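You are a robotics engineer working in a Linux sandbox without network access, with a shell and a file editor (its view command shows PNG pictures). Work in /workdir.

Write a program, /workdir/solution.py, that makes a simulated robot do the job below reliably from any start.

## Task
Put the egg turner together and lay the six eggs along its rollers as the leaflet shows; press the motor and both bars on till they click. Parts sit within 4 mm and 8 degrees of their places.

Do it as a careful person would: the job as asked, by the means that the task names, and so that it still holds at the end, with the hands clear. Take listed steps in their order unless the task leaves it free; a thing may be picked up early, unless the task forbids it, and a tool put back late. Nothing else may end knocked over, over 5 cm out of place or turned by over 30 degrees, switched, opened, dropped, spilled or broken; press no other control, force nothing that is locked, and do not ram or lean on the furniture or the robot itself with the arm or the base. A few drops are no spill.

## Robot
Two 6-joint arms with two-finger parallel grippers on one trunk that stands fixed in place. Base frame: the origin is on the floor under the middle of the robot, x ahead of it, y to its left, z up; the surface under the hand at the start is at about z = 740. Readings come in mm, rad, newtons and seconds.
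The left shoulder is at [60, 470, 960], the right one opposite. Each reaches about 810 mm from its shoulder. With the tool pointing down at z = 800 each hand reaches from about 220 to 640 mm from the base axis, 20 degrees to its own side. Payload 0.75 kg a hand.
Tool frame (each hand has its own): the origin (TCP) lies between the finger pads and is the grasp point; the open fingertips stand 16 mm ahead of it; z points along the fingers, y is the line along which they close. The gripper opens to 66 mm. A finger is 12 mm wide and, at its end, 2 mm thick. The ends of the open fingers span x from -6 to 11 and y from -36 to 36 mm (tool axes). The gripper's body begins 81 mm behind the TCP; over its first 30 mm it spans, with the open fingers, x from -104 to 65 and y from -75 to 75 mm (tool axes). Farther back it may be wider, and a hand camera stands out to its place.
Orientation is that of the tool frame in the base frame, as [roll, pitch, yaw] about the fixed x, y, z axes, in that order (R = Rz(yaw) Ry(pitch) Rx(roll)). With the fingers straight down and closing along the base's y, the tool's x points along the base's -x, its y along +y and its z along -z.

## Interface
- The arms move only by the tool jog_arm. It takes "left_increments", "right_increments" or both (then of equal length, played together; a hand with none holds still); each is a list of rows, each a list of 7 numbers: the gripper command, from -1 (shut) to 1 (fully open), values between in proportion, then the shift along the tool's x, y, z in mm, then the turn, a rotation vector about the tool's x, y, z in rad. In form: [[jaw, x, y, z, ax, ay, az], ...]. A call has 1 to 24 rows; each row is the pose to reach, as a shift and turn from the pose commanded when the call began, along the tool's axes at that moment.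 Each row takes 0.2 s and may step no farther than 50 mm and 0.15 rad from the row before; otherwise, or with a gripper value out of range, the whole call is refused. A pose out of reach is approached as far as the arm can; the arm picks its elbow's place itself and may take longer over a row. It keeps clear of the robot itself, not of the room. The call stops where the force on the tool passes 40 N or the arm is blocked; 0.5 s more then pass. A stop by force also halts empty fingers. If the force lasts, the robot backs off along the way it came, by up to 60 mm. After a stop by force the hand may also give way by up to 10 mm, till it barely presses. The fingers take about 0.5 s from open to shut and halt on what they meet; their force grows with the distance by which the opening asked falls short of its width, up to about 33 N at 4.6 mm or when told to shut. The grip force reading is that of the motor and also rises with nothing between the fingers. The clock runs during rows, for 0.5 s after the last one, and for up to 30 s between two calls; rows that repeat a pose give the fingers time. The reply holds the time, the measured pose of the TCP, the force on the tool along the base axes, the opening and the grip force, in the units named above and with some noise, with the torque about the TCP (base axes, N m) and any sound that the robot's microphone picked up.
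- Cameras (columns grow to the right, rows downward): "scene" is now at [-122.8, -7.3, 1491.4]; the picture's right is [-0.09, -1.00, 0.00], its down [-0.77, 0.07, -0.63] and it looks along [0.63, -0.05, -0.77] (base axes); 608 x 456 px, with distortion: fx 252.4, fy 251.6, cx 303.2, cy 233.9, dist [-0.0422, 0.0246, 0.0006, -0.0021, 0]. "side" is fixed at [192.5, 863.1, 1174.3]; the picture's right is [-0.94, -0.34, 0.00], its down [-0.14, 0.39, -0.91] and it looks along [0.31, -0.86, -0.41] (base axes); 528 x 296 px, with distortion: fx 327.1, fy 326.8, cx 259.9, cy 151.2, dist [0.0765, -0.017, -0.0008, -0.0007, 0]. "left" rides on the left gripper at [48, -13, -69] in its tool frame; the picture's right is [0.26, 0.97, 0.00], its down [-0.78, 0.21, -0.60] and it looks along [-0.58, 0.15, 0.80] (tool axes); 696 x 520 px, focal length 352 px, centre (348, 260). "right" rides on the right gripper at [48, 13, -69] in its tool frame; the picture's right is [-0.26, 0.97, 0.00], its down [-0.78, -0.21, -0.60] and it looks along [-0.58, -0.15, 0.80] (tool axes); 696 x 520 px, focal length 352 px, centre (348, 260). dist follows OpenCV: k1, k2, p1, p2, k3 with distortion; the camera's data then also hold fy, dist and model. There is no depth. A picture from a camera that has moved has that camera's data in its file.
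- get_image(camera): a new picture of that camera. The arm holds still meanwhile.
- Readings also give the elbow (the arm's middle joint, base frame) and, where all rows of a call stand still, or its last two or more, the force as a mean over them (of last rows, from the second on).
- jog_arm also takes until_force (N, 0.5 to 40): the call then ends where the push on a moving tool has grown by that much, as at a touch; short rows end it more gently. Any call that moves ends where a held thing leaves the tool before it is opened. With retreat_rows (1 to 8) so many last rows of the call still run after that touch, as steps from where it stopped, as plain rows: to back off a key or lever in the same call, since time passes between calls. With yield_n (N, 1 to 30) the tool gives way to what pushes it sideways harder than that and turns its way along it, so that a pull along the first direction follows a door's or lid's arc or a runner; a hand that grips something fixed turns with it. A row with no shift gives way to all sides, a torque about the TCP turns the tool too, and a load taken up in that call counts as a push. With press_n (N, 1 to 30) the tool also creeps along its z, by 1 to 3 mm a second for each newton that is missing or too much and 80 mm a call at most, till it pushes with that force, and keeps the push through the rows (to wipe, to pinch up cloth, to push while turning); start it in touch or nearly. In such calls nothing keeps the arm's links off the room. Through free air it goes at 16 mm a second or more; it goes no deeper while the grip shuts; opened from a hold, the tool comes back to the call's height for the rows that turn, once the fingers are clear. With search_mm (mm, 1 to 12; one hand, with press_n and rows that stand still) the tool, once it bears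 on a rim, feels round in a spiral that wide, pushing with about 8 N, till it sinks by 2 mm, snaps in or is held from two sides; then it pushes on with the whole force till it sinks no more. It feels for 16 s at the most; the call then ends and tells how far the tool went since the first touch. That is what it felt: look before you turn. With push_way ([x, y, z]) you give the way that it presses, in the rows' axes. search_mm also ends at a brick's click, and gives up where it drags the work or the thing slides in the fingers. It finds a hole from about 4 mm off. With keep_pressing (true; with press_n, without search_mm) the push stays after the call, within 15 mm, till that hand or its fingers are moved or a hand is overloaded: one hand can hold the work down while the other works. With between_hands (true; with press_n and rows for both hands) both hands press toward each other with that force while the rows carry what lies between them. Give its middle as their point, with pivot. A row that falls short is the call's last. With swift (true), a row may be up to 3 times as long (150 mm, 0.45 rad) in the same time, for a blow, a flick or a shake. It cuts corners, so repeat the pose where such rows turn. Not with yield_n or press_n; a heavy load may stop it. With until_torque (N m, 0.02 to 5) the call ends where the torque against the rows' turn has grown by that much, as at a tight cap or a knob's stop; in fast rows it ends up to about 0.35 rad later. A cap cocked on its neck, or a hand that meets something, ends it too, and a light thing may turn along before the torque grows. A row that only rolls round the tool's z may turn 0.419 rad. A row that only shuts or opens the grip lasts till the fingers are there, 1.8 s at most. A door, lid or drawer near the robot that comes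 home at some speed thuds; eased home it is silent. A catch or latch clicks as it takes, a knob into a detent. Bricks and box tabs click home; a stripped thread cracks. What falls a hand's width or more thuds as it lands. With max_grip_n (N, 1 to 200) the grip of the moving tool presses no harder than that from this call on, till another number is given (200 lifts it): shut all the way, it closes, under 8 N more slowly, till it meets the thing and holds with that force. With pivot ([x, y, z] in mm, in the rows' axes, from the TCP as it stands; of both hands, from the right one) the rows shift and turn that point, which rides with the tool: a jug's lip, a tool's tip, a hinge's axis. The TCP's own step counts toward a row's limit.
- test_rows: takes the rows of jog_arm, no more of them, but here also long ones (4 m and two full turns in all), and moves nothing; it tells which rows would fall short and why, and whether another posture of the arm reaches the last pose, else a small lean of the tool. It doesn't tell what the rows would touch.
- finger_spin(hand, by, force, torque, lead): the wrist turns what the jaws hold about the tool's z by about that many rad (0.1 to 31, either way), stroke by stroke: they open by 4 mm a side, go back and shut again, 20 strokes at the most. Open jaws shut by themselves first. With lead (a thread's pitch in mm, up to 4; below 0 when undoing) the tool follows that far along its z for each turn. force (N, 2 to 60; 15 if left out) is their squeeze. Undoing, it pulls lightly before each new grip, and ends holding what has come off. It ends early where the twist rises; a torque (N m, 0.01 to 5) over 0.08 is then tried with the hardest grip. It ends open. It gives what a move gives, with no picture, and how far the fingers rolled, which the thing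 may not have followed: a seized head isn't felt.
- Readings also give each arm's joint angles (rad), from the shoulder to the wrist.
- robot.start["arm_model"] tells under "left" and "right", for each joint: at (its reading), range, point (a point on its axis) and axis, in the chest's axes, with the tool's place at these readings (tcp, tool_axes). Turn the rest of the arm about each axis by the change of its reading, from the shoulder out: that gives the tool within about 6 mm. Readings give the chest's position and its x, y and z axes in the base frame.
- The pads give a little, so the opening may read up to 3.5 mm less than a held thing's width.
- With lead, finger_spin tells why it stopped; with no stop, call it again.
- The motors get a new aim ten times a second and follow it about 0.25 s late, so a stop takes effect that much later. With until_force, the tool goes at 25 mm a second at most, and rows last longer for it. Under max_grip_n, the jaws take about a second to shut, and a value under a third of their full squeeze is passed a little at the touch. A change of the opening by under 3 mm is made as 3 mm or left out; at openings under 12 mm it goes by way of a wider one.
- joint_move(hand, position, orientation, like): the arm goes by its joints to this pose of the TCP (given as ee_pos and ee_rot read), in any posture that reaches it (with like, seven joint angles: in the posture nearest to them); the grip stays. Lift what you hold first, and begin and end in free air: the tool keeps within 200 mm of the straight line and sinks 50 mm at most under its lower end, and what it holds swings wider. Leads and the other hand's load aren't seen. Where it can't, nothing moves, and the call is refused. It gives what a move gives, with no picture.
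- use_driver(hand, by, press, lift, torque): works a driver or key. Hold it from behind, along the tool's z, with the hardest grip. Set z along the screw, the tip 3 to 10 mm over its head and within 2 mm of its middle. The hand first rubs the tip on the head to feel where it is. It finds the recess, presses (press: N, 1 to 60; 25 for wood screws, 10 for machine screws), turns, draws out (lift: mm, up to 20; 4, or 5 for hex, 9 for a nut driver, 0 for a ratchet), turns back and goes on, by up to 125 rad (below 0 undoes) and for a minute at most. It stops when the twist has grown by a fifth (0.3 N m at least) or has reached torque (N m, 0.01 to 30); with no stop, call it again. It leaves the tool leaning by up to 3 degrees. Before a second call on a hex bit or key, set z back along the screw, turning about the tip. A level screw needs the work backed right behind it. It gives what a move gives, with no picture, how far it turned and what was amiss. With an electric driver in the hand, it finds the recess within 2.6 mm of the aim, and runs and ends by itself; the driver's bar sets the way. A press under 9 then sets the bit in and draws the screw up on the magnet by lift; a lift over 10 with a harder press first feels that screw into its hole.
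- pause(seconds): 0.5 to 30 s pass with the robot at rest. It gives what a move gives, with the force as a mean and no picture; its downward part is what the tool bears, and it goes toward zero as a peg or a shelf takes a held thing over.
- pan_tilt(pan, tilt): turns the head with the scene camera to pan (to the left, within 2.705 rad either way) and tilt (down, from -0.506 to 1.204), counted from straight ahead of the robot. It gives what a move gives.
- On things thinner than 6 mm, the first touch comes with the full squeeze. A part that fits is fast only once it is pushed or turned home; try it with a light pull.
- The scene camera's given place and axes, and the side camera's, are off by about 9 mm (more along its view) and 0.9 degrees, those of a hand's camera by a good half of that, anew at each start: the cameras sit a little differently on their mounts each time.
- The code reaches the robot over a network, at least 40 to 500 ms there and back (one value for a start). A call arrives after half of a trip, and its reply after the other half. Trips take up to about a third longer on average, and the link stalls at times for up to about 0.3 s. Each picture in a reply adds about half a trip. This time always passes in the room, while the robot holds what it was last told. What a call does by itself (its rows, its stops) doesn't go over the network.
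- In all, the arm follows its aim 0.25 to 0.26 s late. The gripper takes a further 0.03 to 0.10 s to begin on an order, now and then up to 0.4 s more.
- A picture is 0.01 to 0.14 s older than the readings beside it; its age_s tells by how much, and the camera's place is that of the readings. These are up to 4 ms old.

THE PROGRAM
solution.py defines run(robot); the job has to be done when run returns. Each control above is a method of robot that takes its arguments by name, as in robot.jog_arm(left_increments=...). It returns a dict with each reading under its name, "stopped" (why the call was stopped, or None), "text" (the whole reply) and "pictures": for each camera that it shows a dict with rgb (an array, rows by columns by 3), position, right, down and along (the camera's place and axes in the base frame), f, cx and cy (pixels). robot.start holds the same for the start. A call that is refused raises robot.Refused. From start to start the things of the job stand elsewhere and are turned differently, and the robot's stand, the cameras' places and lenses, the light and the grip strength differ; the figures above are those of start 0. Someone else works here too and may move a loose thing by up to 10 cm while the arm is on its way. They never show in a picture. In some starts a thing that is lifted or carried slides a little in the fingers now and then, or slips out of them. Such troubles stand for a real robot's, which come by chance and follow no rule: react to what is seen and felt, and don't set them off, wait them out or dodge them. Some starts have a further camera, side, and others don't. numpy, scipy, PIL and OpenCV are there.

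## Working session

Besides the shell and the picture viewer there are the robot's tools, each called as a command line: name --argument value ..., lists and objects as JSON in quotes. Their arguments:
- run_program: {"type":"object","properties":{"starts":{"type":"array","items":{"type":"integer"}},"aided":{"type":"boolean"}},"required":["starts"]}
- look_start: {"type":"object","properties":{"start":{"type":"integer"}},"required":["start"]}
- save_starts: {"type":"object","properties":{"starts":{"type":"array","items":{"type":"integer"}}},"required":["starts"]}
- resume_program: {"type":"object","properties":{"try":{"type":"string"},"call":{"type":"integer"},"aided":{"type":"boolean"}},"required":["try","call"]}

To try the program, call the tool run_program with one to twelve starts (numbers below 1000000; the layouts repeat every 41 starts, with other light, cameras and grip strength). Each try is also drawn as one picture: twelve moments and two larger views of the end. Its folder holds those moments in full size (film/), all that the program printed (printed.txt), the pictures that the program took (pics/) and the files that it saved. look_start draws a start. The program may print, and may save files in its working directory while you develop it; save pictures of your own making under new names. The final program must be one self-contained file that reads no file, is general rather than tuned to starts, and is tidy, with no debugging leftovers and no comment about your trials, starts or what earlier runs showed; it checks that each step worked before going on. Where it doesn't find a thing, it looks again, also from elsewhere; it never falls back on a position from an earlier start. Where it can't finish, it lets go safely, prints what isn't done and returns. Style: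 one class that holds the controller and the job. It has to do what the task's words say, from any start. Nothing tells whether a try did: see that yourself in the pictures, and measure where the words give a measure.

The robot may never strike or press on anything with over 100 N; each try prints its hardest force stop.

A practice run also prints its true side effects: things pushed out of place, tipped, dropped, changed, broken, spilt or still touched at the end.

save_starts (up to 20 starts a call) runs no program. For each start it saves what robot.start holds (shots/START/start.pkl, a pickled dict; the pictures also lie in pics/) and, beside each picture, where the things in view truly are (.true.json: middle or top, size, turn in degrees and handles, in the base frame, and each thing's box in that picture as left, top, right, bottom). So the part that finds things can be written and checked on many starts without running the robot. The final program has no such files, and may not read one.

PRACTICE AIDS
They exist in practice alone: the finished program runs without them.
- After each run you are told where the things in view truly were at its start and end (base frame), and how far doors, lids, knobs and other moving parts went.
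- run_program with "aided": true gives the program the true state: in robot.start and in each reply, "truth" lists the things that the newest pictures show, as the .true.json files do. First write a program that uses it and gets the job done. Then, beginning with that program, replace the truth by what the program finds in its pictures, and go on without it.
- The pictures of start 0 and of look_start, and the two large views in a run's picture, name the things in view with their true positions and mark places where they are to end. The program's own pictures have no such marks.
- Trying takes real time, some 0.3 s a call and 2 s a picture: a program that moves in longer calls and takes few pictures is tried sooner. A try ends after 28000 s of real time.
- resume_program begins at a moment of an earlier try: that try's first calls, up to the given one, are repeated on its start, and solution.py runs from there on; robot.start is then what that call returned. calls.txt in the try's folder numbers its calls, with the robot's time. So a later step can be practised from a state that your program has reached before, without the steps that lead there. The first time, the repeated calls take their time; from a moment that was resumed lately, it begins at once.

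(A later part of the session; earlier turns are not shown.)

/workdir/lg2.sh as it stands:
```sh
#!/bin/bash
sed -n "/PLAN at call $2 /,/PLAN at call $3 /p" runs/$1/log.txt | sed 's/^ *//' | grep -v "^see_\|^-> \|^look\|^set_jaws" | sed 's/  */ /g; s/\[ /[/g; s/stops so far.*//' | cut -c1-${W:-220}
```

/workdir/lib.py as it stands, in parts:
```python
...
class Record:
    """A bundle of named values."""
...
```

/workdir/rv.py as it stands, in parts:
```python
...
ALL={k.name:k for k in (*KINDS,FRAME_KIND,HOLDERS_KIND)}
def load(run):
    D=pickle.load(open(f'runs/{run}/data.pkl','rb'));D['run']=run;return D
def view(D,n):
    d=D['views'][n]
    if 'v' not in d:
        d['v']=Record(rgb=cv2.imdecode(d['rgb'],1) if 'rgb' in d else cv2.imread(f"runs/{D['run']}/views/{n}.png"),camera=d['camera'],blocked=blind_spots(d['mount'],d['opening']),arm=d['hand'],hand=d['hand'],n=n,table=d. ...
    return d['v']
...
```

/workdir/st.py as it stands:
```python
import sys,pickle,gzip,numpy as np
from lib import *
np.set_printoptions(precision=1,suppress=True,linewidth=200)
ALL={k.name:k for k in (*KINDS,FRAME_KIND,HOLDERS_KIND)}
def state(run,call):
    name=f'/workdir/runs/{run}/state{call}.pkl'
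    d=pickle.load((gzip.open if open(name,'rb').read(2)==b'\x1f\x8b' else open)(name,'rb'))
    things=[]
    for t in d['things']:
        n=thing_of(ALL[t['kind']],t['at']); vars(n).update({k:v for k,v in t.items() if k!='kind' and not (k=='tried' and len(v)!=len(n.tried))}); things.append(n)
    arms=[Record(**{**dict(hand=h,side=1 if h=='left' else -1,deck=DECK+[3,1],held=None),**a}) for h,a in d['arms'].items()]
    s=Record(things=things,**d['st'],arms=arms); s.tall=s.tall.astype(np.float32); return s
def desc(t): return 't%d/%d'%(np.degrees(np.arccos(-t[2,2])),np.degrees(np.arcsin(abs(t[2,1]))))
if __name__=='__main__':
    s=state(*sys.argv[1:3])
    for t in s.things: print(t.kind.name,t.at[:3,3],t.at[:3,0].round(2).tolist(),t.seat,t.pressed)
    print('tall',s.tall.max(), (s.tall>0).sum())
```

```bash
cd /workdir; cat > t10.py <<'E'
from rv import *
D=load('036_start20')
for n in (29,30,31,32,33):
    print(n,[t for t in D['views'][n]['truth'] if 'idler' in t['name']])
E
python t10.py | cut -c1-900; sed -n 371,486p runs/036_start23/log.txt | sed 's/^ *//; s/  */ /g; s/\[ /[/g; s/stops so far.*//' | grep -v "^see_\|^-> \|^look\|^set_j\|^glide\|^miss\|^travel" | cut -c1-170
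```

```text
29 [{'name': 'idler gear', 'centre': [641.0, 114.0, 753.0], 'size': [27.0, 27.0, 27.0], 'yaw': 40.0, 'tilt': 0, 'foot_top_z': [740.0, 767.0]}, {'name': 'idler gear', 'centre': [641.0, 350.0, 753.0], 'size': [27.0, 27.0, 27.0], 'yaw': -88.0, 'tilt': 0, 'foot_top_z': [740.0, 767.0]}, {'name': 'idler gear', 'centre': [633.0, 268.0, 753.0], 'size': [27.0, 27.0, 27.0], 'yaw': 77.0, 'tilt': 0, 'foot_top_z': [740.0, 767.0]}]
30 [{'name': 'idler gear', 'centre': [641.0, 114.0, 753.0], 'size': [27.0, 27.0, 27.0], 'yaw': 40.0, 'tilt': 0, 'foot_top_z': [740.0, 767.0]}, {'name': 'idler gear', 'centre': [641.0, 350.0, 753.0], 'size': [27.0, 27.0, 27.0], 'yaw': -88.0, 'tilt': 0, 'foot_top_z': [740.0, 767.0]}, {'name': 'idler gear', 'centre': [633.0, 268.0, 753.0], 'size': [27.0, 27.0, 27.0], 'yaw': 77.0, 'tilt': 0, 'foot_top_z': [740.0, 767.0]}]
31 [{'name': 'idler gear', 'centre': [641.0, 114.0, 753.0], 'size': [27.0, 27.0, 27.0], 'yaw': 40.0, 'tilt': 0, 'foot_top_z': [740.0, 767.0]}, {'name': 'idler gear', 'centre': [522.0, 14.0, 825.0], 'size': [27.0, 27.0, 27.0], 'yaw': -90.0, 'tilt': 5, 'foot_top_z': [810.0, 840.0]}, {'name': 'idler gear', 'centre': [633.0, 268.0, 753.0], 'size': [27.0, 27.0, 27.0], 'yaw': 77.0, 'tilt': 0, 'foot_top_z': [740.0, 767.0]}]
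32 [{'name': 'idler gear', 'centre': [641.0, 114.0, 753.0], 'size': [27.0, 27.0, 27.0], 'yaw': 40.0, 'tilt': 0, 'foot_top_z': [740.0, 767.0]}, {'name': 'idler gear', 'centre': [521.0, 13.0, 811.0], 'size': [27.0, 27.0, 27.0], 'yaw': -90.0, 'tilt': 3, 'foot_top_z': [797.0, 825.0]}, {'name': 'idler gear', 'centre': [633.0, 268.0, 753.0], 'size': [27.0, 27.0, 27.0], 'yaw': 77.0, 'tilt': 0, 'foot_top_z': [740.0, 767.0]}]
33 [{'name': 'idler gear', 'centre': [641.0, 114.0, 753.0], 'size': [27.0, 27.0, 27.0], 'yaw': 40.0, 'tilt': 0, 'foot_top_z': [740.0, 767.0]}, {'name': 'idler gear', 'centre': [528.0, 14.0, 781.0], 'size': [27.0, 27.0, 27.0], 'yaw': -89.0, 'tilt': 70, 'foot_top_z': [763.0, 798.0]}, {'name': 'idler gear', 'centre': [633.0, 268.0, 753.0], 'size': [27.0, 27.0, 27.0], 'yaw': 77.0, 'tilt': 0, 'foot_top_z': [740.0, 767.0]}]
PLAN at call 125 idler gear move(left idler gear[644.3 195.5 753.8] [389.6 -16.7 761.4] g10 c9.5 pick1.4 o41 place0.7 l5.0) seatNone 11.3s
pick move(left idler gear[644.3 195.5 753.8] [389.6 -16.7 761.4] g10 c9.5 pick1.4 o41 place0.7 l5.0) seatNone (t=337)
#126 jog_arm l 1 F [-0.1 0. 0.2] w 66.0 0.1 
#127 jog_arm r 7 F [-0.3 -0.4 -2.1] w 66.0 0.0 
#128 jog_arm r 18 F [5.3 3.3 -1. ] w 66.0 0.0 
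#129 jog_arm r 17 F [4.4 1.1 0.7] w 66.0 0.1 
#130 jog_arm r 17 F [4.7 -0.4 1.7] w 66.0 0.1 
#131 jog_arm l 18 F [-5.6 0.6 -1.4] w 66.0 0.1 
#132 jog_arm l 17 F [-5.9 1.3 -0.6] w 66.0 0.1 
#133 jog_arm l 17 F [-10.5 3.7 0.7] w 66.0 0.1 
#134 jog_arm l 9 F [1.4 0.1 1.4] w 66.0 0.2 
recognise idler gear[644.3 195.5 753.8] V37 (t=383)
refit F12 idler gear V37 s0.89 n102 [-1.5 0.1 0.4] [1.8 2. 2. ]
refit F13 idler gear V37 s0.89 n102 [-1.5 0.1 0.4] [1.8 2. 2. ]
SEEN True idler gear[642.8 195.5 753.4] x [-0.77, 0.64, -0.0] seat None TRUE [646, 191, 753] yaw -129 tilt 0
#136 jog_arm l 9 F [-6.9 4.1 0.6] w 66.0 0.0 
refit F14 idler gear V38 s0.86 n207 [-0.1 0.1 0.5] [0.1 0.1 0.1]
SEEN True idler gear[642.6 195.5 753.4] x [-0.77, 0.64, 0.0] seat None TRUE [646, 191, 753] yaw -129 tilt 0
#138 jog_arm l 1 F [-8.9 3.5 0.8] w 41.0 0.1 
line_up left <[637.5 201.7 785.4] t21> [[3.5 0. 16. ]] 1.00 (t=390)
#139 jog_arm l 4 F [4. -1.5 2.1] w 41.0 0.1 
lower left <[637.5 201.7 764.8] t21> (t=391)
#140 jog_arm l 8 F [-2.1 0.9 1.7] w 41.0 0.0 
#141 jog_arm l 1 F [-7. 2.9 2. ] w 25.2 33.0 
#142 jog_arm l 10 F [-0.3 -0.3 -2.6] w 25.2 33.5 
place left <[389.6 -16.7 761.4] t180> None (t=398)
#143 jog_arm l 10 F [-1.6 0.4 -4. ] w 25.2 33.2 
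#144 jog_arm l 23 F [10.6 -7.4 -0.4] w 25.2 33.1 
#145 jog_arm l 23 F [7.7 -8.1 -0.4] w 25.2 33.1 
#146 jog_arm l 23 F [5. -8.2 -2.4] w 25.2 32.5 
#147 jog_arm l 9 F [1.4 -1. 2.4] w 25.2 33.5 
refit F15 idler gear V39 s0.83 n65 [-0. -0.1 0.2] [0. 0.1 0.1]
#149 jog_arm l 5 F [-0.1 0.5 1.3] w 25.2 33.0 
refit F16 idler gear V40 s0.82 n65 [-0. -0. -0.2] [-0. 0.1 0. ]
line_up left <[381.9 -16.6 797.6] t20> arr 0.70 (t=424)
#151 jog_arm l 4 F [-2.3 2.6 2.1] w 25.2 33.2 
#152 jog_arm l 2 F [2.2 -4.1 0.9] w 25.2 33.2 
lower left <[381.9 -16.6 778.2] t20> (t=427)
#153 jog_arm l 8 F [-2. 4.2 2.4] w 25.2 32.9 
#154 jog_arm l 1 F [-2.1 3.2 2. ] w 37.2 0.0 
#155 jog_arm l 12 F [-0.9 1.1 -3.6] w 37.2 0.1 
#156 jog_arm l 1 F [0. -0.6 -2.5] w 66.0 0.1 
refit F17 idler gear V41 s0.40 n90 [0.7 0.5 -1. ] [-0. 6. 2.6]
SEEN False idler gear[389.6 -16.7 761.4] x [1.0, 0.0, 0.0] seat None TRUE [425, -8, 760] yaw -120 tilt 86
recognise idler gear[389.6 -16.7 761.4] V41 (t=436)
refit F18 idler gear V41 s0.40 n90 [0.6 0.6 -1.7] [-0. 5.8 2.5]
refit F19 idler gear V41 s0.40 n90 [0.6 0.6 -1.7] [-0. 5.8 2.5]
SEEN False idler gear[389.6 -16.7 761.4] x [1.0, 0.0, 0.0] seat None TRUE [425, -8, 760] yaw -120 tilt 86
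!! the idler gear did not stay where it was put
!! STEP Lost the idler gear did not stay where it was put 
survey (t=436)
```

```bash
cd /workdir; python rv.py 036_start23 V40 V41; sed -n 2054,2166p runs/036_start23/log.txt | sed 's/^ *//; s/  */ /g; s/\[ /[/g; s/stops so far.*//' | grep -v "^see_\|^-> \|^look\|^set_j\|^travel" | cut -c1-170
```

```text
PLAN at call 629 thermometer move(right thermometer[430.2 -301.4 773.6] [560.1 -22. 775.6] g7 c2.8 pick0.6 o52 place2.2 l10.2) seat0 0.1s
pick move(right thermometer[430.2 -301.4 773.6] [560.1 -22. 775.6] g7 c2.8 pick0.6 o52 place2.2 l10.2) seat0 (t=1657)
#630 jog_arm r 1 F [-3.1 -2.2 0.2] w 65.9 0.0 
#631 jog_arm r 20 F [4.6 3.2 -1.9] w 65.9 0.0 
miss [-0.5 0.9 -0.3] [-0.3 2.7 1. ]
glide right <[405.6 -280.8 838.9] t25> (t=1664)
#632 jog_arm r 9 F [0.6 0.6 2.2] w 65.9 0.1 
miss [-1.2 -0.2 -0.4] [1. 2.9 -7.2]
recognise thermometer[430.2 -301.4 773.6] V140 (t=1667)
refit F103 thermometer V140 s0.94 n107 [1.3 -0.1 -2.5] [-0.5 0.1 0.1]
refit F104 thermometer V140 s0.99 n85 [1.4 -0.6 -3.4] [-2.2 -4.6 -1.6]
SEEN True thermometer[433.9 -302.4 768.8] x [-0.13, 0.06, 0.99] seat None TRUE [432, -305, 766] yaw 16 tilt 0
#634 jog_arm r 17 F [-5. -1.2 0.3] w 65.9 0.0 
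#635 jog_arm r 17 F [-6.2 -1.6 1.4] w 65.9 0.1 
miss [-0.2 0.1 -0.9] [1.3 -1.8 -0.8]
refit F105 thermometer V141 s0.69 n103 [1.7 -0.4 1.4] [0.7 -7.5 2.1]
SEEN True thermometer[434.6 -302.3 774.1] x [-0.26, 0.02, 0.97] seat None TRUE [432, -305, 766] yaw 16 tilt 0
#637 jog_arm r 1 F [-4. -1.1 1.2] w 51.9 0.1 
line_up right <[438.5 -306.5 804.4] t17> [[3.5 0. 16. ]] 1.00 (t=1679)
glide right <[438.5 -306.5 808.9] t17> 
#638 jog_arm r 8 F [5.4 0.1 -1.3] w 51.9 0.0 
miss [-0.7 -0.6 -3. ] [-1.8 4.6 -0.5]
glide right <[438.5 -306.5 807.4] t17> 
#639 jog_arm r 3 F [0.4 -0.4 -2.1] w 51.9 0.1 
miss [-0.8 0.3 -1.1] [-2.8 3.1 -2.5]
lower right <[438.5 -306.5 790.9] t17> (t=1683)
glide right <[438.5 -306.5 790.9] t17> 
#640 jog_arm r 8 F [0.8 0.1 1.8] w 51.9 0.1 
miss [-0.2 0.2 -1.4] [-2.1 -2.5 -1.2]
#641 jog_arm r 1 F [-1.2 -0.1 2.8] w 39.3 32.8 
glide right <[438. -306.4 830.2] t17> (t=1688)
#642 jog_arm r 11 F [-0.2 0.6 -4.2] w 39.3 33.3 
miss [0.2 -0.8 -1.7] [-3. 2. 2.1]
place right <[560.1 -22. 775.6] t90> 0 (t=1691)
glide right <[438.1 -307.2 865. ] t17> (t=1691)
#643 jog_arm r 8 F [1.3 0. -3.1] w 39.3 33.0 
miss [0.4 0.2 -0.2] [1.8 -0.2 0.6]
#644 jog_arm r 24 F [-5.4 -3.7 0.4] w 39.3 33.3 
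#645 jog_arm r 24 F [-1. -0.5 0.3] w 39.3 33.1 
miss [0.6 0.1 -0.8] [1.3 -3.8 -0.1]
glide right <[551.5 -23.2 850.3] t29> (t=1705)
#646 jog_arm r 6 F [0.3 0.2 0.9] w 39.3 33.3 
miss [-0.7 -1.2 -1.6] [-1.9 0.8 -2.1]
refit F106 thermometer V142 s0.88 n57 [-0.8 -0.1 -0.9] [0.1 -0. 0. ]
#648 jog_arm r 8 F [7.1 9. -1.6] w 39.3 32.5 
miss [0.5 0.6 5.2] [-1.6 -5.8 -1.9]
refit F107 thermometer V143 s0.87 n57 [-0. 0. 0.] [0.1 -0. 0. ]
line_up right <[552.4 -24. 817.3] t29> arr 0.70 (t=1710)
glide right <[552.4 -24. 821.8] t29> 
#650 jog_arm r 6 F [0.3 1.8 2. ] w 39.3 33.2 
miss [-0.5 -0.7 -2.7] [-0.4 3.4 0.5]
glide right <[552.4 -24. 820.3] t29> 
#651 jog_arm r 3 F [-4.8 -5.9 -0.2] w 39.3 32.6 
miss [-0.6 -1.5 -2.8] [-4.3 4.6 -1.5]
glide right <[552.4 -24. 818.8] t29> 
#652 jog_arm r 3 F [-4.2 -4.1 1. ] w 39.3 32.4 
miss [0.9 0.7 0.8] [-0.6 0.6 -2.5]
glide right <[552.4 -24. 817.3] t29> 
#653 jog_arm r 4 F [3.5 3.5 -2.1] w 39.3 32.9 
miss [0.4 0.7 2.2] [1.5 -1. -1.9]
lower right <[552.4 -24. 803.8] t29> (t=1718)
glide right <[552.4 -24. 803.8] t29> 
#654 jog_arm r 8 F [-5.2 -4.1 8.4] w 39.3 32.8 
miss [1.7 1.8 9.3] [9.6 -9.7 -0.1]
#655 jog_arm r 1 F [-0.4 0.4 3.3] w 51.2 0.0 
glide right <[553. -23.8 850.9] t29> (t=1722)
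#656 jog_arm r 11 F [-0.2 0.4 -2.9] w 51.2 0.0 
miss [-0.5 1.1 3.4] [0.6 2.7 6.2]
#657 jog_arm r 1 F [3.3 3.6 -2.3] w 66.0 0.1 
refit F108 thermometer V144 s0.47 n82 [-2.6 3.8 1.1] [0.5 -0. -0.1]
SEEN False thermometer[560. -22. 775.6] x [0.0, 0.0, 1.0] seat None TRUE [567, -22, 793] yaw -118 tilt 15
recognise thermometer[560. -22. 775.6] V144 (t=1726)
refit F109 thermometer V144 s0.58 n104 [-2.8 7.4 5.5] [-5. -1.9 0. ]
refit F110 thermometer V144 s0.58 n104 [-2.8 7.4 5.5] [-5. -1.9 0. ]
SEEN False thermometer[560. -22. 775.6] x [0.0, 0.0, 1.0] seat None TRUE [567, -22, 793] yaw -118 tilt 15
!! the thermometer did not stay where it was put
!! STEP Lost the thermometer did not stay where it was put 
survey (t=1726)
```

View /workdir/v/a.png

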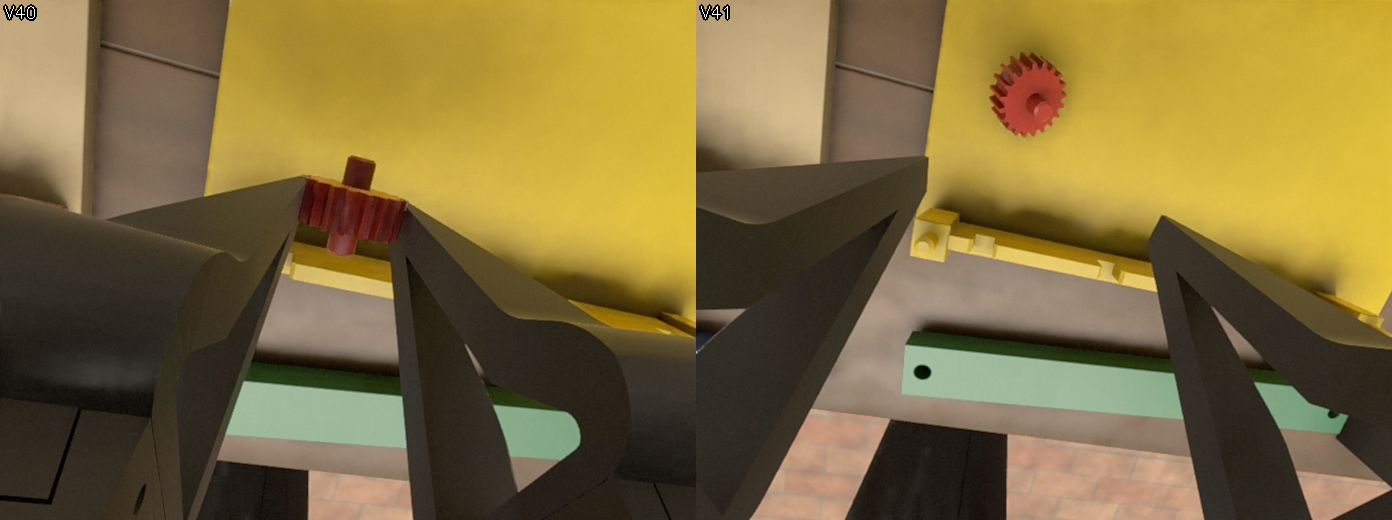

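```bash
cd /workdir; python rv.py 036_start23 F103 F104 F105 F106 F107 F108 F109; grep -n "def build_thermometer" -A14 src/d_models.py; grep -n "def rod" -A4 src/d_models.py
```

```text
128:def build_thermometer():
129-    return shape(rod(-25, 0, 3.9), lathe([(0, 20), (11, 20), (12, 19)], rims=[(0, 20), (12, 18.7)], smooth=True),
130-                 marks=[circle(np.eye(4), 12, 1.3)])
131-
132-
133-def build_egg():
134-    """The pointed end lies toward +x."""
135-    angles = np.linspace(0.06, np.pi - 0.06, 21)
136-    x = -np.cos(angles)
137-    return shape(lathe(np.c_[26.5 * x, 19.85 * np.sin(angles) * (1 - 0.16 * x + 0.04 * x * x)], smooth=True))
138-
139-
140-FRAME, HOLDERS = build_frame(), build_holders()
102:def rod(start, end, radius, **options):
103-    return lathe([(start, radius), (end, radius)], **options)
104-
105-
106-def build_roller():
```

View /workdir/v/a.png

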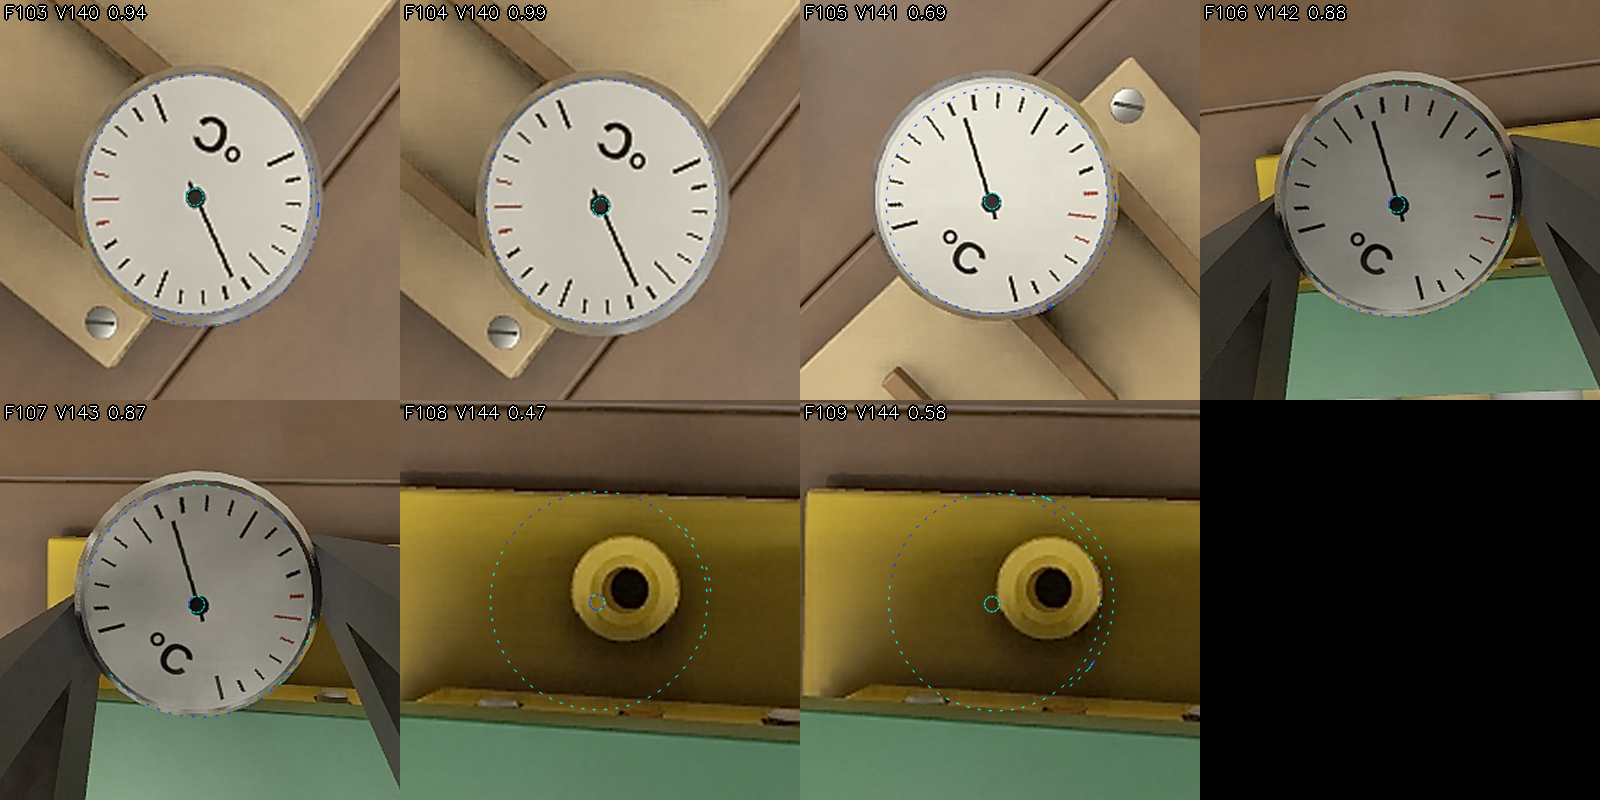

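```bash
cd /workdir; ls runs/036_start23/film; cat > t10.py <<'E'
from rv import *
D=load('036_start23')
last=None
for n in range(140,len(D['views'])):
    t=[(t['centre'],t['tilt'],t['yaw']) for t in D['views'][n]['truth'] if 'therm' in t['name']]
    if t!=last: print(n,t)
    last=t
E
python t10.py | head -20; cat runs/036_start23/printed.txt | tail -8 | cut -c1-200
```

```text
00_0s.png
01_60s.png
02_120s.png
03_224s.png
04_353s.png
05_550s.png
06_901s.png
07_1111s.png
08_1373s.png
09_1691s.png
10_2084s.png
11_2568s.png
140 [([432.0, -305.0, 766.0], 0, 16.0)]
142 [([564.0, -26.0, 828.0], 14, -126.0)]
143 [([565.0, -24.0, 810.0], 15, -118.0)]
144 [([567.0, -22.0, 793.0], 15, -118.0)]
Trouble: no thermometer is seen that can be reached
Trouble: no thermometer is seen that can be reached
Trouble: no thermometer is seen that can be reached
Trouble: no thermometer is seen that can be reached
Trouble: no thermometer is seen that can be reached
Trouble: no thermometer is seen that can be reached
Not done: thermometer, egg
calls 970 views 251 t 2567.2 cpu 198 MB 376
```

View /workdir/runs/036_start23/film.png

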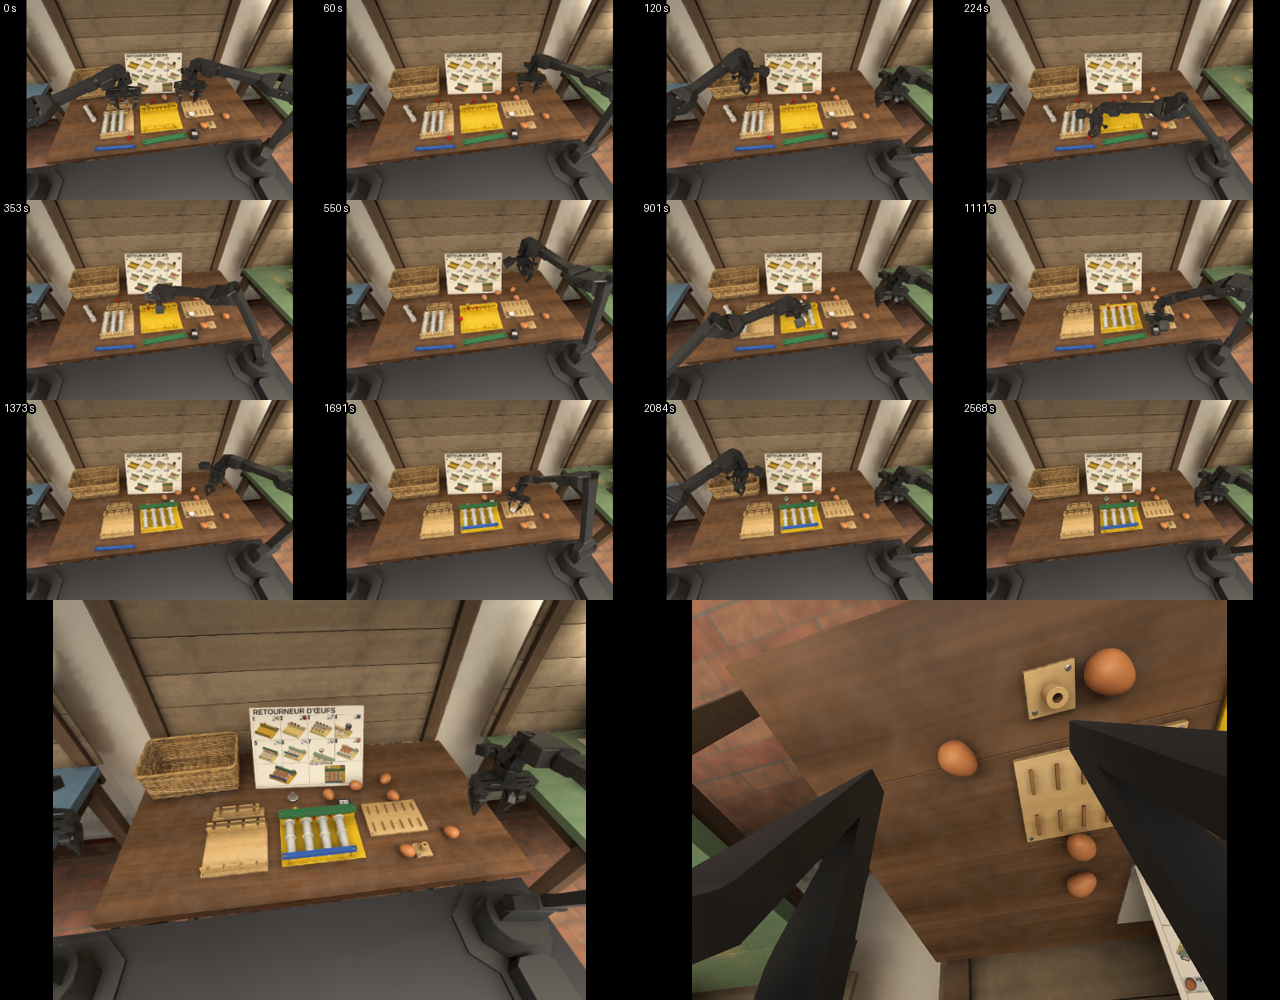

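```bash
cd /workdir; sed -n 2166,2290p runs/036_start23/log.txt | grep "FOUND" | cut -c1-170; cat why.py | head -30; cat mo2.py
```

```text
  FOUND egg[ 670.  -265.3  759.6] x [-0.21, -0.98, -0.03] TRUE [670, -269, 759] yaw 86 tilt 90 pitch 14
  FOUND egg[ 693.  -390.2  759.7] x [-0.6, 0.8, 0.01] TRUE [693, -394, 760] yaw 39 tilt 0 pitch 0
  FOUND egg[ 631.6 -152.6  759.9] x [-0.95, -0.32, 0.05] TRUE [632, -157, 760] yaw 109 tilt 0 pitch 0
  FOUND egg[ 595.2 -391.7  760.4] x [-0.91, -0.41, 0.08] TRUE [595, -395, 760] yaw 113 tilt 7 pitch 1
  FOUND egg[ 403.  -534.1  760.5] x [0.82, 0.58, 0.0] TRUE [403, -537, 760] yaw -54 tilt 0 pitch 0
  FOUND egg[ 349.3 -360.9  759.6] x [0.71, 0.71, 0.0] TRUE [350, -364, 760] yaw -44 tilt 0 pitch 0
  FOUND thermometer[642.9 -16.2 752.7] x [0.03, -0.02, -1.0] TRUE [567, -22, 793] yaw -118 tilt 15
from st import *
import sys
run,call,name=sys.argv[1:4]
s=state(run,call);own=[k for k in KINDS if k.name.startswith(name)][0]
print('frame',s.frame[:3,3])
for t in s.things:
    if t.kind is own:
        print(t.at[:3,3],t.at[:3,0].round(2).tolist(),t.seat)
        if t.seat is None:
            g=ground_of(s.tall,s.things,t)
            print('   near',[(o.kind.name,o.at[:3,3].round().tolist()) for o in s.things if o is not t and np.linalg.norm((o.at-t.at)[:2,3])<90])
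            for h in s.arms:
                p=approaches(own,t.at,h,g,own.grasps);k=np.argmin([x.cost for x in p]);print('   pick',h.hand,k,'%.1f'%p[k].cost,desc(p[k].tool),'l%.1f'%p[k].lift, 'n',sum(x.cost<60 for x in p))
                for j,seat in enumerate(own.seats):
                    if all(o.seat!=j for o in s.things if o.kind is own):
                        p=approaches(own,s.frame@seat,h,g,own.grasps,(own.least_drop,own.most_drop));k=np.argmin([x.cost for x in p]);print('      place',j,k,'%.1f'%p[k].cost,desc(p[k].tool),'l%.1f'%p[k].lift,'n',sum(x.cost<60 for x in p))
from sv import *
_id=lib.identify;LOG=[]
def identify(own,guesses,views,others):
    r=_id(own,guesses,views,others);fr=sys._getframe(1).f_locals
    LOG.append((fr['peaks'][fr['row'],fr['column']]/250,r.score,r.at,(fr['column'],fr['row']),next(iter(fr['mosaics'].values()))));return r
lib.identify=identify
ims=[]
for a in sys.argv[1:]:
    run,name,k=a.split(':')
    n,vs,things,s,truth=list(overviews(run))[int(k)]
    for own in (GEAR_BAR,FRONT_BAR,ROLLER,EGG,IDLER,MOTOR,THERMOMETER):
        want=len(own.seats)-sum(t.kind is own for t in things)
        LOG.clear();things+=lib.search(own,want,vs,things,allowed(s,things),.15) if want else []
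        if own.name.startswith(name): break
    im=np.dstack([(255*LOG[0][4]).astype(np.uint8)]*3);im[...,2]=np.maximum(im[...,2],90*~allowed(s,things))
    im=cv2.resize(im,None,fx=2,fy=2)
    for p,sc,at,(c,r),_ in LOG: cv2.circle(im,(2*int(c),2*int(r)),20,(255,0,0),1);cv2.putText(im,'%.2f %.2f'%(p,sc),(2*int(c)+20,2*int(r)),0,.45,(0,255,0),1)
    ims.append(label(np.ascontiguousarray(im[80:680,200:-200]),a))
show(ims,'a',1)
```

```bash
cd /workdir; python why.py 036_start23 710 therm; cat st.py | head -30; grep -n "BODY\|FINGER_END\|FINGER_REST\|^PAD" src/*.py | head; sed -n '/^BODY/,/^$/p' src/d_models.py
```

```text
frame [464.9 -96.6 740. ]
[642.9 -16.2 752.7] [0.03, -0.02, -1.0] None
   near []
   pick left 0 inf t177/1 l0.0 n 0
      place 0 9 11.5 t40/0 l12.1 n 6
   pick right 26 666.0 t50/2 l65.0 n 0
      place 0 7 2.2 t30/0 l10.2 n 7
import sys,pickle,gzip,numpy as np
from lib import *
np.set_printoptions(precision=1,suppress=True,linewidth=200)
ALL={k.name:k for k in (*KINDS,FRAME_KIND,HOLDERS_KIND)}
def state(run,call):
    name=f'/workdir/runs/{run}/state{call}.pkl'
    d=pickle.load((gzip.open if open(name,'rb').read(2)==b'\x1f\x8b' else open)(name,'rb'))
    things=[]
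    for t in d['things']:
        n=thing_of(ALL[t['kind']],t['at']); vars(n).update({k:v for k,v in t.items() if k!='kind' and not (k=='tried' and len(v)!=len(n.tried))}); things.append(n)
    arms=[Record(**{**dict(hand=h,side=1 if h=='left' else -1,deck=DECK+[3,1],held=None),**a}) for h,a in d['arms'].items()]
    s=Record(things=things,**d['st'],arms=arms); s.tall=s.tall.astype(np.float32); return s
def desc(t): return 't%d/%d'%(np.degrees(np.arccos(-t[2,2])),np.degrees(np.arcsin(abs(t[2,1]))))
if __name__=='__main__':
    s=state(*sys.argv[1:3])
    for t in s.things: print(t.kind.name,t.at[:3,3],t.at[:3,0].round(2).tolist(),t.seat,t.pressed)
    print('tall',s.tall.max(), (s.tall>0).sum())
src/d_models.py:8:PAD = np.array([3.5, 0, 16])
src/d_models.py:53:FINGER_END, FINGER_REST = finger_points()
src/d_models.py:54:BODY = np.concatenate([*(wire([(x, -75, z), (x, 75, z)], 11) for x in (-24, 22) for z in (-74, -105)),
src/h_plan.py:14:    lifts = [lift(ground, tools, BODY, wide, wide, arm.deck)]
src/h_plan.py:18:        lifts.append(lift(ground, moved, FINGER_END * [1, side, 1], close, 0.3 * close, arm.deck))
src/h_plan.py:19:        lifts.append(lift(ground, moved, FINGER_REST * [1, side, 1], wide, wide / 2, arm.deck))
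src/m_arm.py:165:        finger = np.r_[FINGER_END[::3], FINGER_REST] + Y * arm.opening / 2
src/m_arm.py:167:        return np.concatenate([BODY, finger, finger * [1, -1, 1], *load])
BODY = np.concatenate([*(wire([(x, -75, z), (x, 75, z)], 11) for x in (-24, 22) for z in (-74, -105)),
                       *(wire([(-24, y, z), (22, y, z)], 12) for y in (-75, 75) for z in (-74, -90, -105)),
                       *(wire([(x, -28, z), (x, 28, z)], 12) for x, z in ((44, -64), (65, -74), (62, -92), (-60, -105),
                                                                       (-92, -93), (-106, -105), (-106, -135))),
                       circle(upright(0, 0), -160, 48, 25)[:, 0]])
```

```bash
cd /workdir; grep -h "SEEN.* thermometer" runs/03[3-6]*/log.txt | sed 's/^ *//; s/  */ /g; s/\[ /[/g' | awk '{print}' | grep -v "x \[-*0.0, -*0.0, -*1.0\]" | cut -c1-150; grep -c "SEEN.* thermometer" runs/03[3-6]*/log.txt | awk -F: '{s+=$2} END {print s}'
```

```text
SEEN False thermometer[653.7 552. 756.6] x [0.85, -0.01, 0.53] seat None TRUE [273, -375, 758] yaw 12 tilt 0
SEEN True thermometer[274.1 -375.8 768.2] x [0.06, 0.01, 1.0] seat None TRUE [273, -375, 758] yaw 12 tilt 0
SEEN True thermometer[274.5 -375.7 767.3] x [0.03, 0.01, 1.0] seat None TRUE [273, -375, 758] yaw 12 tilt 0
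SEEN True thermometer[513.3 -26.3 779.8] x [-0.05, -0.02, 1.0] seat None TRUE [512, -26, 769] yaw 87 tilt 0
SEEN True thermometer[513.4 -26.2 780.7] x [-0.06, -0.03, 1.0] seat None TRUE [512, -26, 769] yaw 87 tilt 0
SEEN True thermometer[513.3 -26.5 776.2] x [0.01, 0.0, 1.0] seat 0 TRUE [512, -26, 769] yaw 87 tilt 0
SEEN True thermometer[490.7 -275.7 774.5] x [0.75, -0.18, 0.64] seat None TRUE [488, -278, 766] yaw 90 tilt 0
SEEN True thermometer[491.7 -276.1 778.4] x [0.68, -0.1, 0.73] seat None TRUE [488, -278, 766] yaw 90 tilt 0
SEEN True thermometer[240.7 -37.9 768.6] x [0.03, -0.0, 1.0] seat None TRUE [237, -39, 759] yaw 18 tilt 0
SEEN True thermometer[240.9 -38.9 770.5] x [0.06, 0.01, 1.0] seat None TRUE [237, -39, 759] yaw 18 tilt 0
SEEN True thermometer[239.6 -39. 769.1] x [0.17, 0.01, 0.98] seat None TRUE [237, -39, 759] yaw 18 tilt 0
SEEN True thermometer[515.4 75.1 776.8] x [0.01, 0.01, 1.0] seat 0 TRUE [511, 74, 769] yaw 40 tilt 0
SEEN True thermometer[515.4 75.7 777.5] x [-0.02, -0.0, 1.0] seat 0 TRUE [511, 74, 769] yaw 40 tilt 0
SEEN True thermometer[515.4 75.4 777.5] x [-0.02, 0.0, 1.0] seat 0 TRUE [511, 74, 769] yaw 40 tilt 0
SEEN True thermometer[563.9 -25.1 774.5] x [-0.01, -0.07, 1.0] seat 0 TRUE [561, -26, 769] yaw 97 tilt 0
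SEEN True thermometer[564.3 -25.2 777.6] x [-0.02, -0.0, 1.0] seat 0 TRUE [561, -26, 769] yaw 97 tilt 0
SEEN True thermometer[563.9 -24.9 778.2] x [-0.03, -0.01, 1.0] seat None TRUE [561, -26, 769] yaw 97 tilt 0
SEEN True thermometer[564.8 -26.1 776.4] x [-0.0, -0.07, 1.0] seat 0 TRUE [561, -26, 769] yaw 97 tilt 0
SEEN False thermometer[276.6 124.3 757.5] x [-0.81, 0.09, 0.58] seat None TRUE [289, -364, 758] yaw -102 tilt 0
SEEN False thermometer[276.6 124.3 757.5] x [-0.81, 0.09, 0.58] seat None TRUE [289, -364, 758] yaw -102 tilt 0
SEEN True thermometer[236.4 -28.3 769.4] x [0.12, -0.01, 0.99] seat None TRUE [237, -29, 759] yaw 79 tilt 0
SEEN True thermometer[235.4 -28.9 769.3] x [0.17, 0.04, 0.98] seat None TRUE [237, -29, 759] yaw 79 tilt 0
SEEN True thermometer[235.2 -28.8 768.3] x [0.17, 0.04, 0.98] seat None TRUE [237, -29, 759] yaw 79 tilt 0
SEEN True thermometer[510.7 126.9 777.6] x [0.01, 0.03, 1.0] seat 0 TRUE [511, 124, 769] yaw 79 tilt 0
SEEN True thermometer[324.2 -531. 768.8] x [0.03, 0.02, 1.0] seat None TRUE [327, -530, 758] yaw -31 tilt 0
SEEN True thermometer[323.5 -530.9 768.4] x [0.07, 0.01, 1.0] seat None TRUE [327, -530, 758] yaw -31 tilt 0
SEEN True thermometer[453.3 -359.6 755.2] x [0.14, 0.0, -0.99] seat None TRUE [455, -354, 769] yaw -67 tilt 172
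SEEN True thermometer[455.4 -356.9 763.4] x [0.14, -0.01, -0.99] seat None TRUE [455, -354, 769] yaw -67 tilt 172
SEEN True thermometer[455.3 -357.5 763.4] x [0.14, -0.02, -0.99] seat None TRUE [455, -354, 769] yaw -67 tilt 172
SEEN True thermometer[510.4 -543.1 761.5] x [0.0, 1.0, 0.02] seat None TRUE [514, -546, 760] yaw 1 tilt 90
SEEN True thermometer[510.6 -542.8 760. ] x [0.0, 1.0, -0.0] seat None TRUE [514, -546, 760] yaw 1 tilt 90
SEEN True thermometer[510.5 -542.8 760.1] x [-0.01, 1.0, 0.0] seat None TRUE [514, -546, 760] yaw 1 tilt 90
SEEN True thermometer[512.7 -30.1 775.5] x [-0.0, 0.06, 1.0] seat 0 TRUE [511, -26, 769] yaw -144 tilt 0
SEEN True thermometer[684.2 -285.9 757.4] x [0.89, -0.0, 0.46] seat None TRUE [293, -450, 758] yaw 57 tilt 0
SEEN False thermometer[684.2 -285.9 757.4] x [0.89, -0.0, 0.46] seat None TRUE [293, -450, 758] yaw 57 tilt 0
SEEN True thermometer[294.1 -449.5 767.5] x [-0.01, 0.04, 1.0] seat None TRUE [293, -450, 758] yaw 57 tilt 0
SEEN True thermometer[560.5 -26.4 779.4] x [0.06, -0.0, 1.0] seat None TRUE [561, -27, 769] yaw -61 tilt 0
SEEN True thermometer[560.1 -26.7 780.6] x [0.1, 0.02, 0.99] seat None TRUE [561, -27, 769] yaw -61 tilt 0
SEEN True thermometer[561.1 -25.9 776.8] x [0.05, -0.03, 1.0] seat 0 TRUE [561, -27, 769] yaw -61 tilt 0
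SEEN True thermometer[407.2 -86.3 765.8] x [-0.01, 0.01, 1.0] seat None TRUE [394, -87, 758] yaw 14 tilt 0
SEEN True thermometer[405.5 -85.8 766.1] x [-0.0, -0.01, 1.0] seat None TRUE [394, -87, 758] yaw 14 tilt 0
SEEN True thermometer[405.4 -85.4 766.2] x [-0.0, -0.01, 1.0] seat None TRUE [394, -87, 758] yaw 14 tilt 0
SEEN True thermometer[571.8 175.3 775.3] x [-0.01, 0.01, 1.0] seat 0 TRUE [561, 174, 769] yaw 76 tilt 0
SEEN True thermometer[426.3 -238. 778.6] x [0.04, -0.02, 1.0] seat None TRUE [427, -236, 771] yaw -41 tilt 0
SEEN True thermometer[511.9 22.7 774.7] x [0.01, -0.09, 1.0] seat 0 TRUE [511, 24, 769] yaw -154 tilt 0
SEEN True thermometer[512.6 22.1 776.2] x [-0.03, -0.0, 1.0] seat 0 TRUE [511, 24, 769] yaw -154 tilt 0
SEEN False thermometer[382.1 -299.2 757.3] x [0.48, -0.67, 0.57] seat None TRUE [387, -300, 758] yaw 163 tilt 0
SEEN True thermometer[389.1 -302. 766.7] x [0.01, -0.01, 1.0] seat None TRUE [387, -300, 758] yaw 163 tilt 0
SEEN True thermometer[289.3 -3. 768.3] x [0.03, 0.01, 1.0] seat None TRUE [285, 0, 759] yaw 81 tilt 0
SEEN True thermometer[289.9 -3.1 767.7] x [-0.03, -0.01, 1.0] seat None TRUE [285, 0, 759] yaw 81 tilt 0
SEEN True thermometer[290. -2.7 766.9] x [-0.01, -0.02, 1.0] seat None TRUE [285, 0, 759] yaw 81 tilt 0
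SEEN True thermometer[290.2 -2.3 767.4] x [-0.02, -0.03, 1.0] seat None TRUE [285, 0, 759] yaw 81 tilt 0
SEEN True thermometer[446.9 -358.1 775.2] x [0.02, -0.01, 1.0] seat None TRUE [441, -356, 766] yaw 179 tilt 0
SEEN True thermometer[294.7 -39.1 768.4] x [0.02, 0.01, 1.0] seat None TRUE [287, -39, 759] yaw -128 tilt 0
SEEN True thermometer[294.5 -40.8 765.3] x [-0.11, 0.05, 0.99] seat None TRUE [287, -39, 759] yaw -128 tilt 0
SEEN True thermometer[567.4 72.7 776.2] x [0.07, -0.01, 1.0] seat 0 TRUE [561, 75, 769] yaw 5 tilt 0
SEEN True thermometer[372.4 -400.5 751.7] x [-0.01, -0.04, -1.0] seat None TRUE [371, -403, 758] yaw 14 tilt 180
SEEN True thermometer[281.6 81.7 760. ] x [-0.01, 1.0, 0.0] seat None TRUE [282, 72, 760] yaw 0 tilt 90
SEEN True thermometer[279.2 79.9 760. ] x [-0.02, 1.0, 0.0] seat None TRUE [282, 72, 760] yaw 0 tilt 90
SEEN True thermometer[279.4 80.3 760.1] x [-0.01, 1.0, -0.0] seat None TRUE [282, 72, 760] yaw 0 tilt 90
SEEN True thermometer[510.4 21.8 773.5] x [-0.05, 0.1, 0.99] seat 0 TRUE [511, 24, 769] yaw -12 tilt 0
SEEN True thermometer[490.6 -336.6 774.1] x [-0.03, -0.05, 1.0] seat None TRUE [485, -336, 766] yaw 165 tilt 0
SEEN True thermometer[290.4 -42.4 766.6] x [0.02, -0.01, 1.0] seat None TRUE [286, -41, 759] yaw 112 tilt 0
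SEEN True thermometer[289.8 -43.5 765.2] x [0.01, -0.07, 1.0] seat None TRUE [286, -41, 759] yaw 112 tilt 0
SEEN True thermometer[564.3 73.1 772.1] x [-0.02, -0.0, 1.0] seat 0 TRUE [561, 74, 769] yaw -157 tilt 0
SEEN False thermometer[314.8 -193. 765.2] x [0.06, -0.01, 1.0] seat None TRUE [314, -194, 758] yaw -6 tilt 0
SEEN True thermometer[386.8 -381.5 765.2] x [0.06, 0.04, 1.0] seat None TRUE [384, -377, 758] yaw -51 tilt 0
SEEN True thermometer[387. -380.6 765.2] x [-0.06, -0.02, 1.0] seat None TRUE [384, -377, 758] yaw -51 tilt 0
SEEN True thermometer[567.2 -81. 775.3] x [0.01, -0.03, 1.0] seat 0 TRUE [561, -76, 769] yaw -125 tilt 0
SEEN True thermometer[567.5 -81.3 775.1] x [0.01, -0.03, 1.0] seat 0 TRUE [561, -76, 769] yaw -125 tilt 0
SEEN True thermometer[446.4 -358.9 774.1] x [0.04, 0.04, 1.0] seat None TRUE [441, -356, 766] yaw 179 tilt 0
SEEN True thermometer[293.7 -42.9 766.7] x [0.01, 0.01, 1.0] seat None TRUE [287, -41, 759] yaw 59 tilt 1
SEEN True thermometer[293.5 -42.9 766.4] x [0.01, 0.01, 1.0] seat None TRUE [287, -41, 759] yaw 59 tilt 1
SEEN False thermometer[405. -437. 765.2] x [0.05, 0.0, 1.0] seat None TRUE [406, -438, 758] yaw 88 tilt 0
SEEN True thermometer[556.3 -24.8 773. ] x [0.03, 0.12, 0.99] seat None TRUE [561, -26, 769] yaw -115 tilt 0
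SEEN True thermometer[556.2 -24.9 772.9] x [0.04, 0.13, 0.99] seat None TRUE [561, -26, 769] yaw -115 tilt 0
SEEN True thermometer[558.2 -24.3 772.8] x [-0.06, 0.09, 0.99] seat 0 TRUE [561, -26, 769] yaw -115 tilt 0
SEEN True thermometer[340. -479.5 760. ] x [0.07, -1.0, 0.0] seat None TRUE [346, -472, 760] yaw -176 tilt 90
SEEN True thermometer[340. -479.5 760. ] x [0.07, -1.0, 0.0] seat None TRUE [346, -472, 760] yaw -176 tilt 90
SEEN False thermometer[316.3 -194.3 769. ] x [0.05, -0.01, 1.0] seat None TRUE [314, -194, 758] yaw -6 tilt 0
SEEN True thermometer[316.3 -193.8 765.1] x [-0.0, 0.01, 1.0] seat None TRUE [314, -194, 758] yaw -6 tilt 0
SEEN True thermometer[288.1 -43. 767.6] x [0.01, 0.0, 1.0] seat None TRUE [285, -40, 759] yaw -92 tilt 0
SEEN True thermometer[288. -43.1 766.7] x [0.02, 0.01, 1.0] seat None TRUE [285, -40, 759] yaw -92 tilt 0
SEEN True thermometer[565. 71. 777.6] x [-0.1, 0.08, 0.99] seat None TRUE [561, 74, 769] yaw 6 tilt 0
SEEN True thermometer[562.4 71.4 777.4] x [0.14, 0.04, 0.99] seat None TRUE [561, 74, 769] yaw 6 tilt 0
SEEN True thermometer[564.2 -27.5 774.7] x [-0.06, 0.1, 0.99] seat 0 TRUE [561, -26, 769] yaw -92 tilt 0
SEEN True thermometer[456.9 -242.8 774.1] x [-0.04, 0.01, 1.0] seat None TRUE [460, -243, 766] yaw 114 tilt 0
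SEEN True thermometer[282.3 -41.2 765.2] x [-0.05, 0.01, 1.0] seat None TRUE [286, -41, 759] yaw 151 tilt 0
SEEN True thermometer[281.1 -41.2 765.2] x [0.07, 0.01, 1.0] seat None TRUE [286, -41, 759] yaw 151 tilt 0
SEEN True thermometer[555.7 75.4 776.8] x [0.07, 0.01, 1.0] seat 0 TRUE [561, 74, 769] yaw -97 tilt 0
SEEN True thermometer[558. 77.5 774. ] x [-0.11, -0.02, 0.99] seat 0 TRUE [561, 75, 769] yaw 167 tilt 0
SEEN True thermometer[559.5 -396.7 773.1] x [0.03, 0.03, 1.0] seat None TRUE [559, -393, 766] yaw -172 tilt 0
SEEN True thermometer[563.2 -28.4 773.8] x [0.03, -0.0, 1.0] seat 0 TRUE [561, -26, 769] yaw -113 tilt 0
SEEN True thermometer[307.4 -483. 765.2] x [0.07, 0.02, 1.0] seat None TRUE [307, -480, 758] yaw -82 tilt 0
SEEN True thermometer[517.7 -31.6 776.9] x [-0.08, 0.03, 1.0] seat 0 TRUE [513, -27, 769] yaw 104 tilt 0
SEEN True thermometer[433.9 -302.4 768.8] x [-0.13, 0.06, 0.99] seat None TRUE [432, -305, 766] yaw 16 tilt 0
SEEN True thermometer[434.6 -302.3 774.1] x [-0.26, 0.02, 0.97] seat None TRUE [432, -305, 766] yaw 16 tilt 0
SEEN True thermometer[463.9 -469.6 772.7] x [0.01, 0.0, 1.0] seat None TRUE [466, -468, 766] yaw 167 tilt 0
SEEN True thermometer[561.8 -29. 775.1] x [-0.02, -0.03, 1.0] seat 0 TRUE [561, -26, 769] yaw -73 tilt 0
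195
```

```bash
cd /workdir; rm -rf runs/036_*/pics; cat > ev.py <<'E'
# collect replayable fits of a kind with truth
from rv import *
import glob,os
def cases(name,runs='runs/03[3-9]*'):
    key={'egg':'pullet'}.get(name,name)
    for r in sorted(glob.glob(runs)):
        if not os.path.exists(r+'/data.pkl') or not os.path.exists(r+'/views'): continue
        D=load(os.path.basename(r));seen=set()
        for k,f in enumerate(D['fits']):
            if f['kind']!=name or f['views'][-1] in seen and name!='idler gear': continue
            V=D['views'][f['views'][-1]]
            ts=[t for t in V.get('truth') or [] if key in t['name']]
            if not ts: continue
            t=min(ts,key=lambda t:np.linalg.norm(t['centre']-f['at'][:3,3]))
            if np.linalg.norm((t['centre']-f['at'][:3,3])[:2])>14: continue
            tag=(f['views'][-1],tuple(t['centre']))
            if tag in seen: continue
            seen.add(tag);seen.add(f['views'][-1])
            yield Record(run=D['run'],k=k,f=f,t=t,held=V['held']==name and len(f['args'])>2 and np.ndim(f['args'][0])==1,views=[view(D,n) for n in f['views']],others=[(ALL[n].model,p) for n,p in f['others']],D=D)
E
cat > t10.py <<'E'
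from ev import *
import lib
C=[c for c in cases('thermometer') if c.t['tilt']==0 and not c.held]
print(len(C))
pickle.dump([(c.run,c.k,c.f['start'],c.f['args'],c.t,[(v.rgb,v.camera,v.blocked,v.table) for v in c.views[-1:]],c.f['others']) for c in C],open('v/th.pkl','wb'))
E
python t10.py; ls -la v/th.pkl
```

```text
169
-rw-r--r-- 1 agent agent 244867145 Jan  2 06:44 v/th.pkl
```

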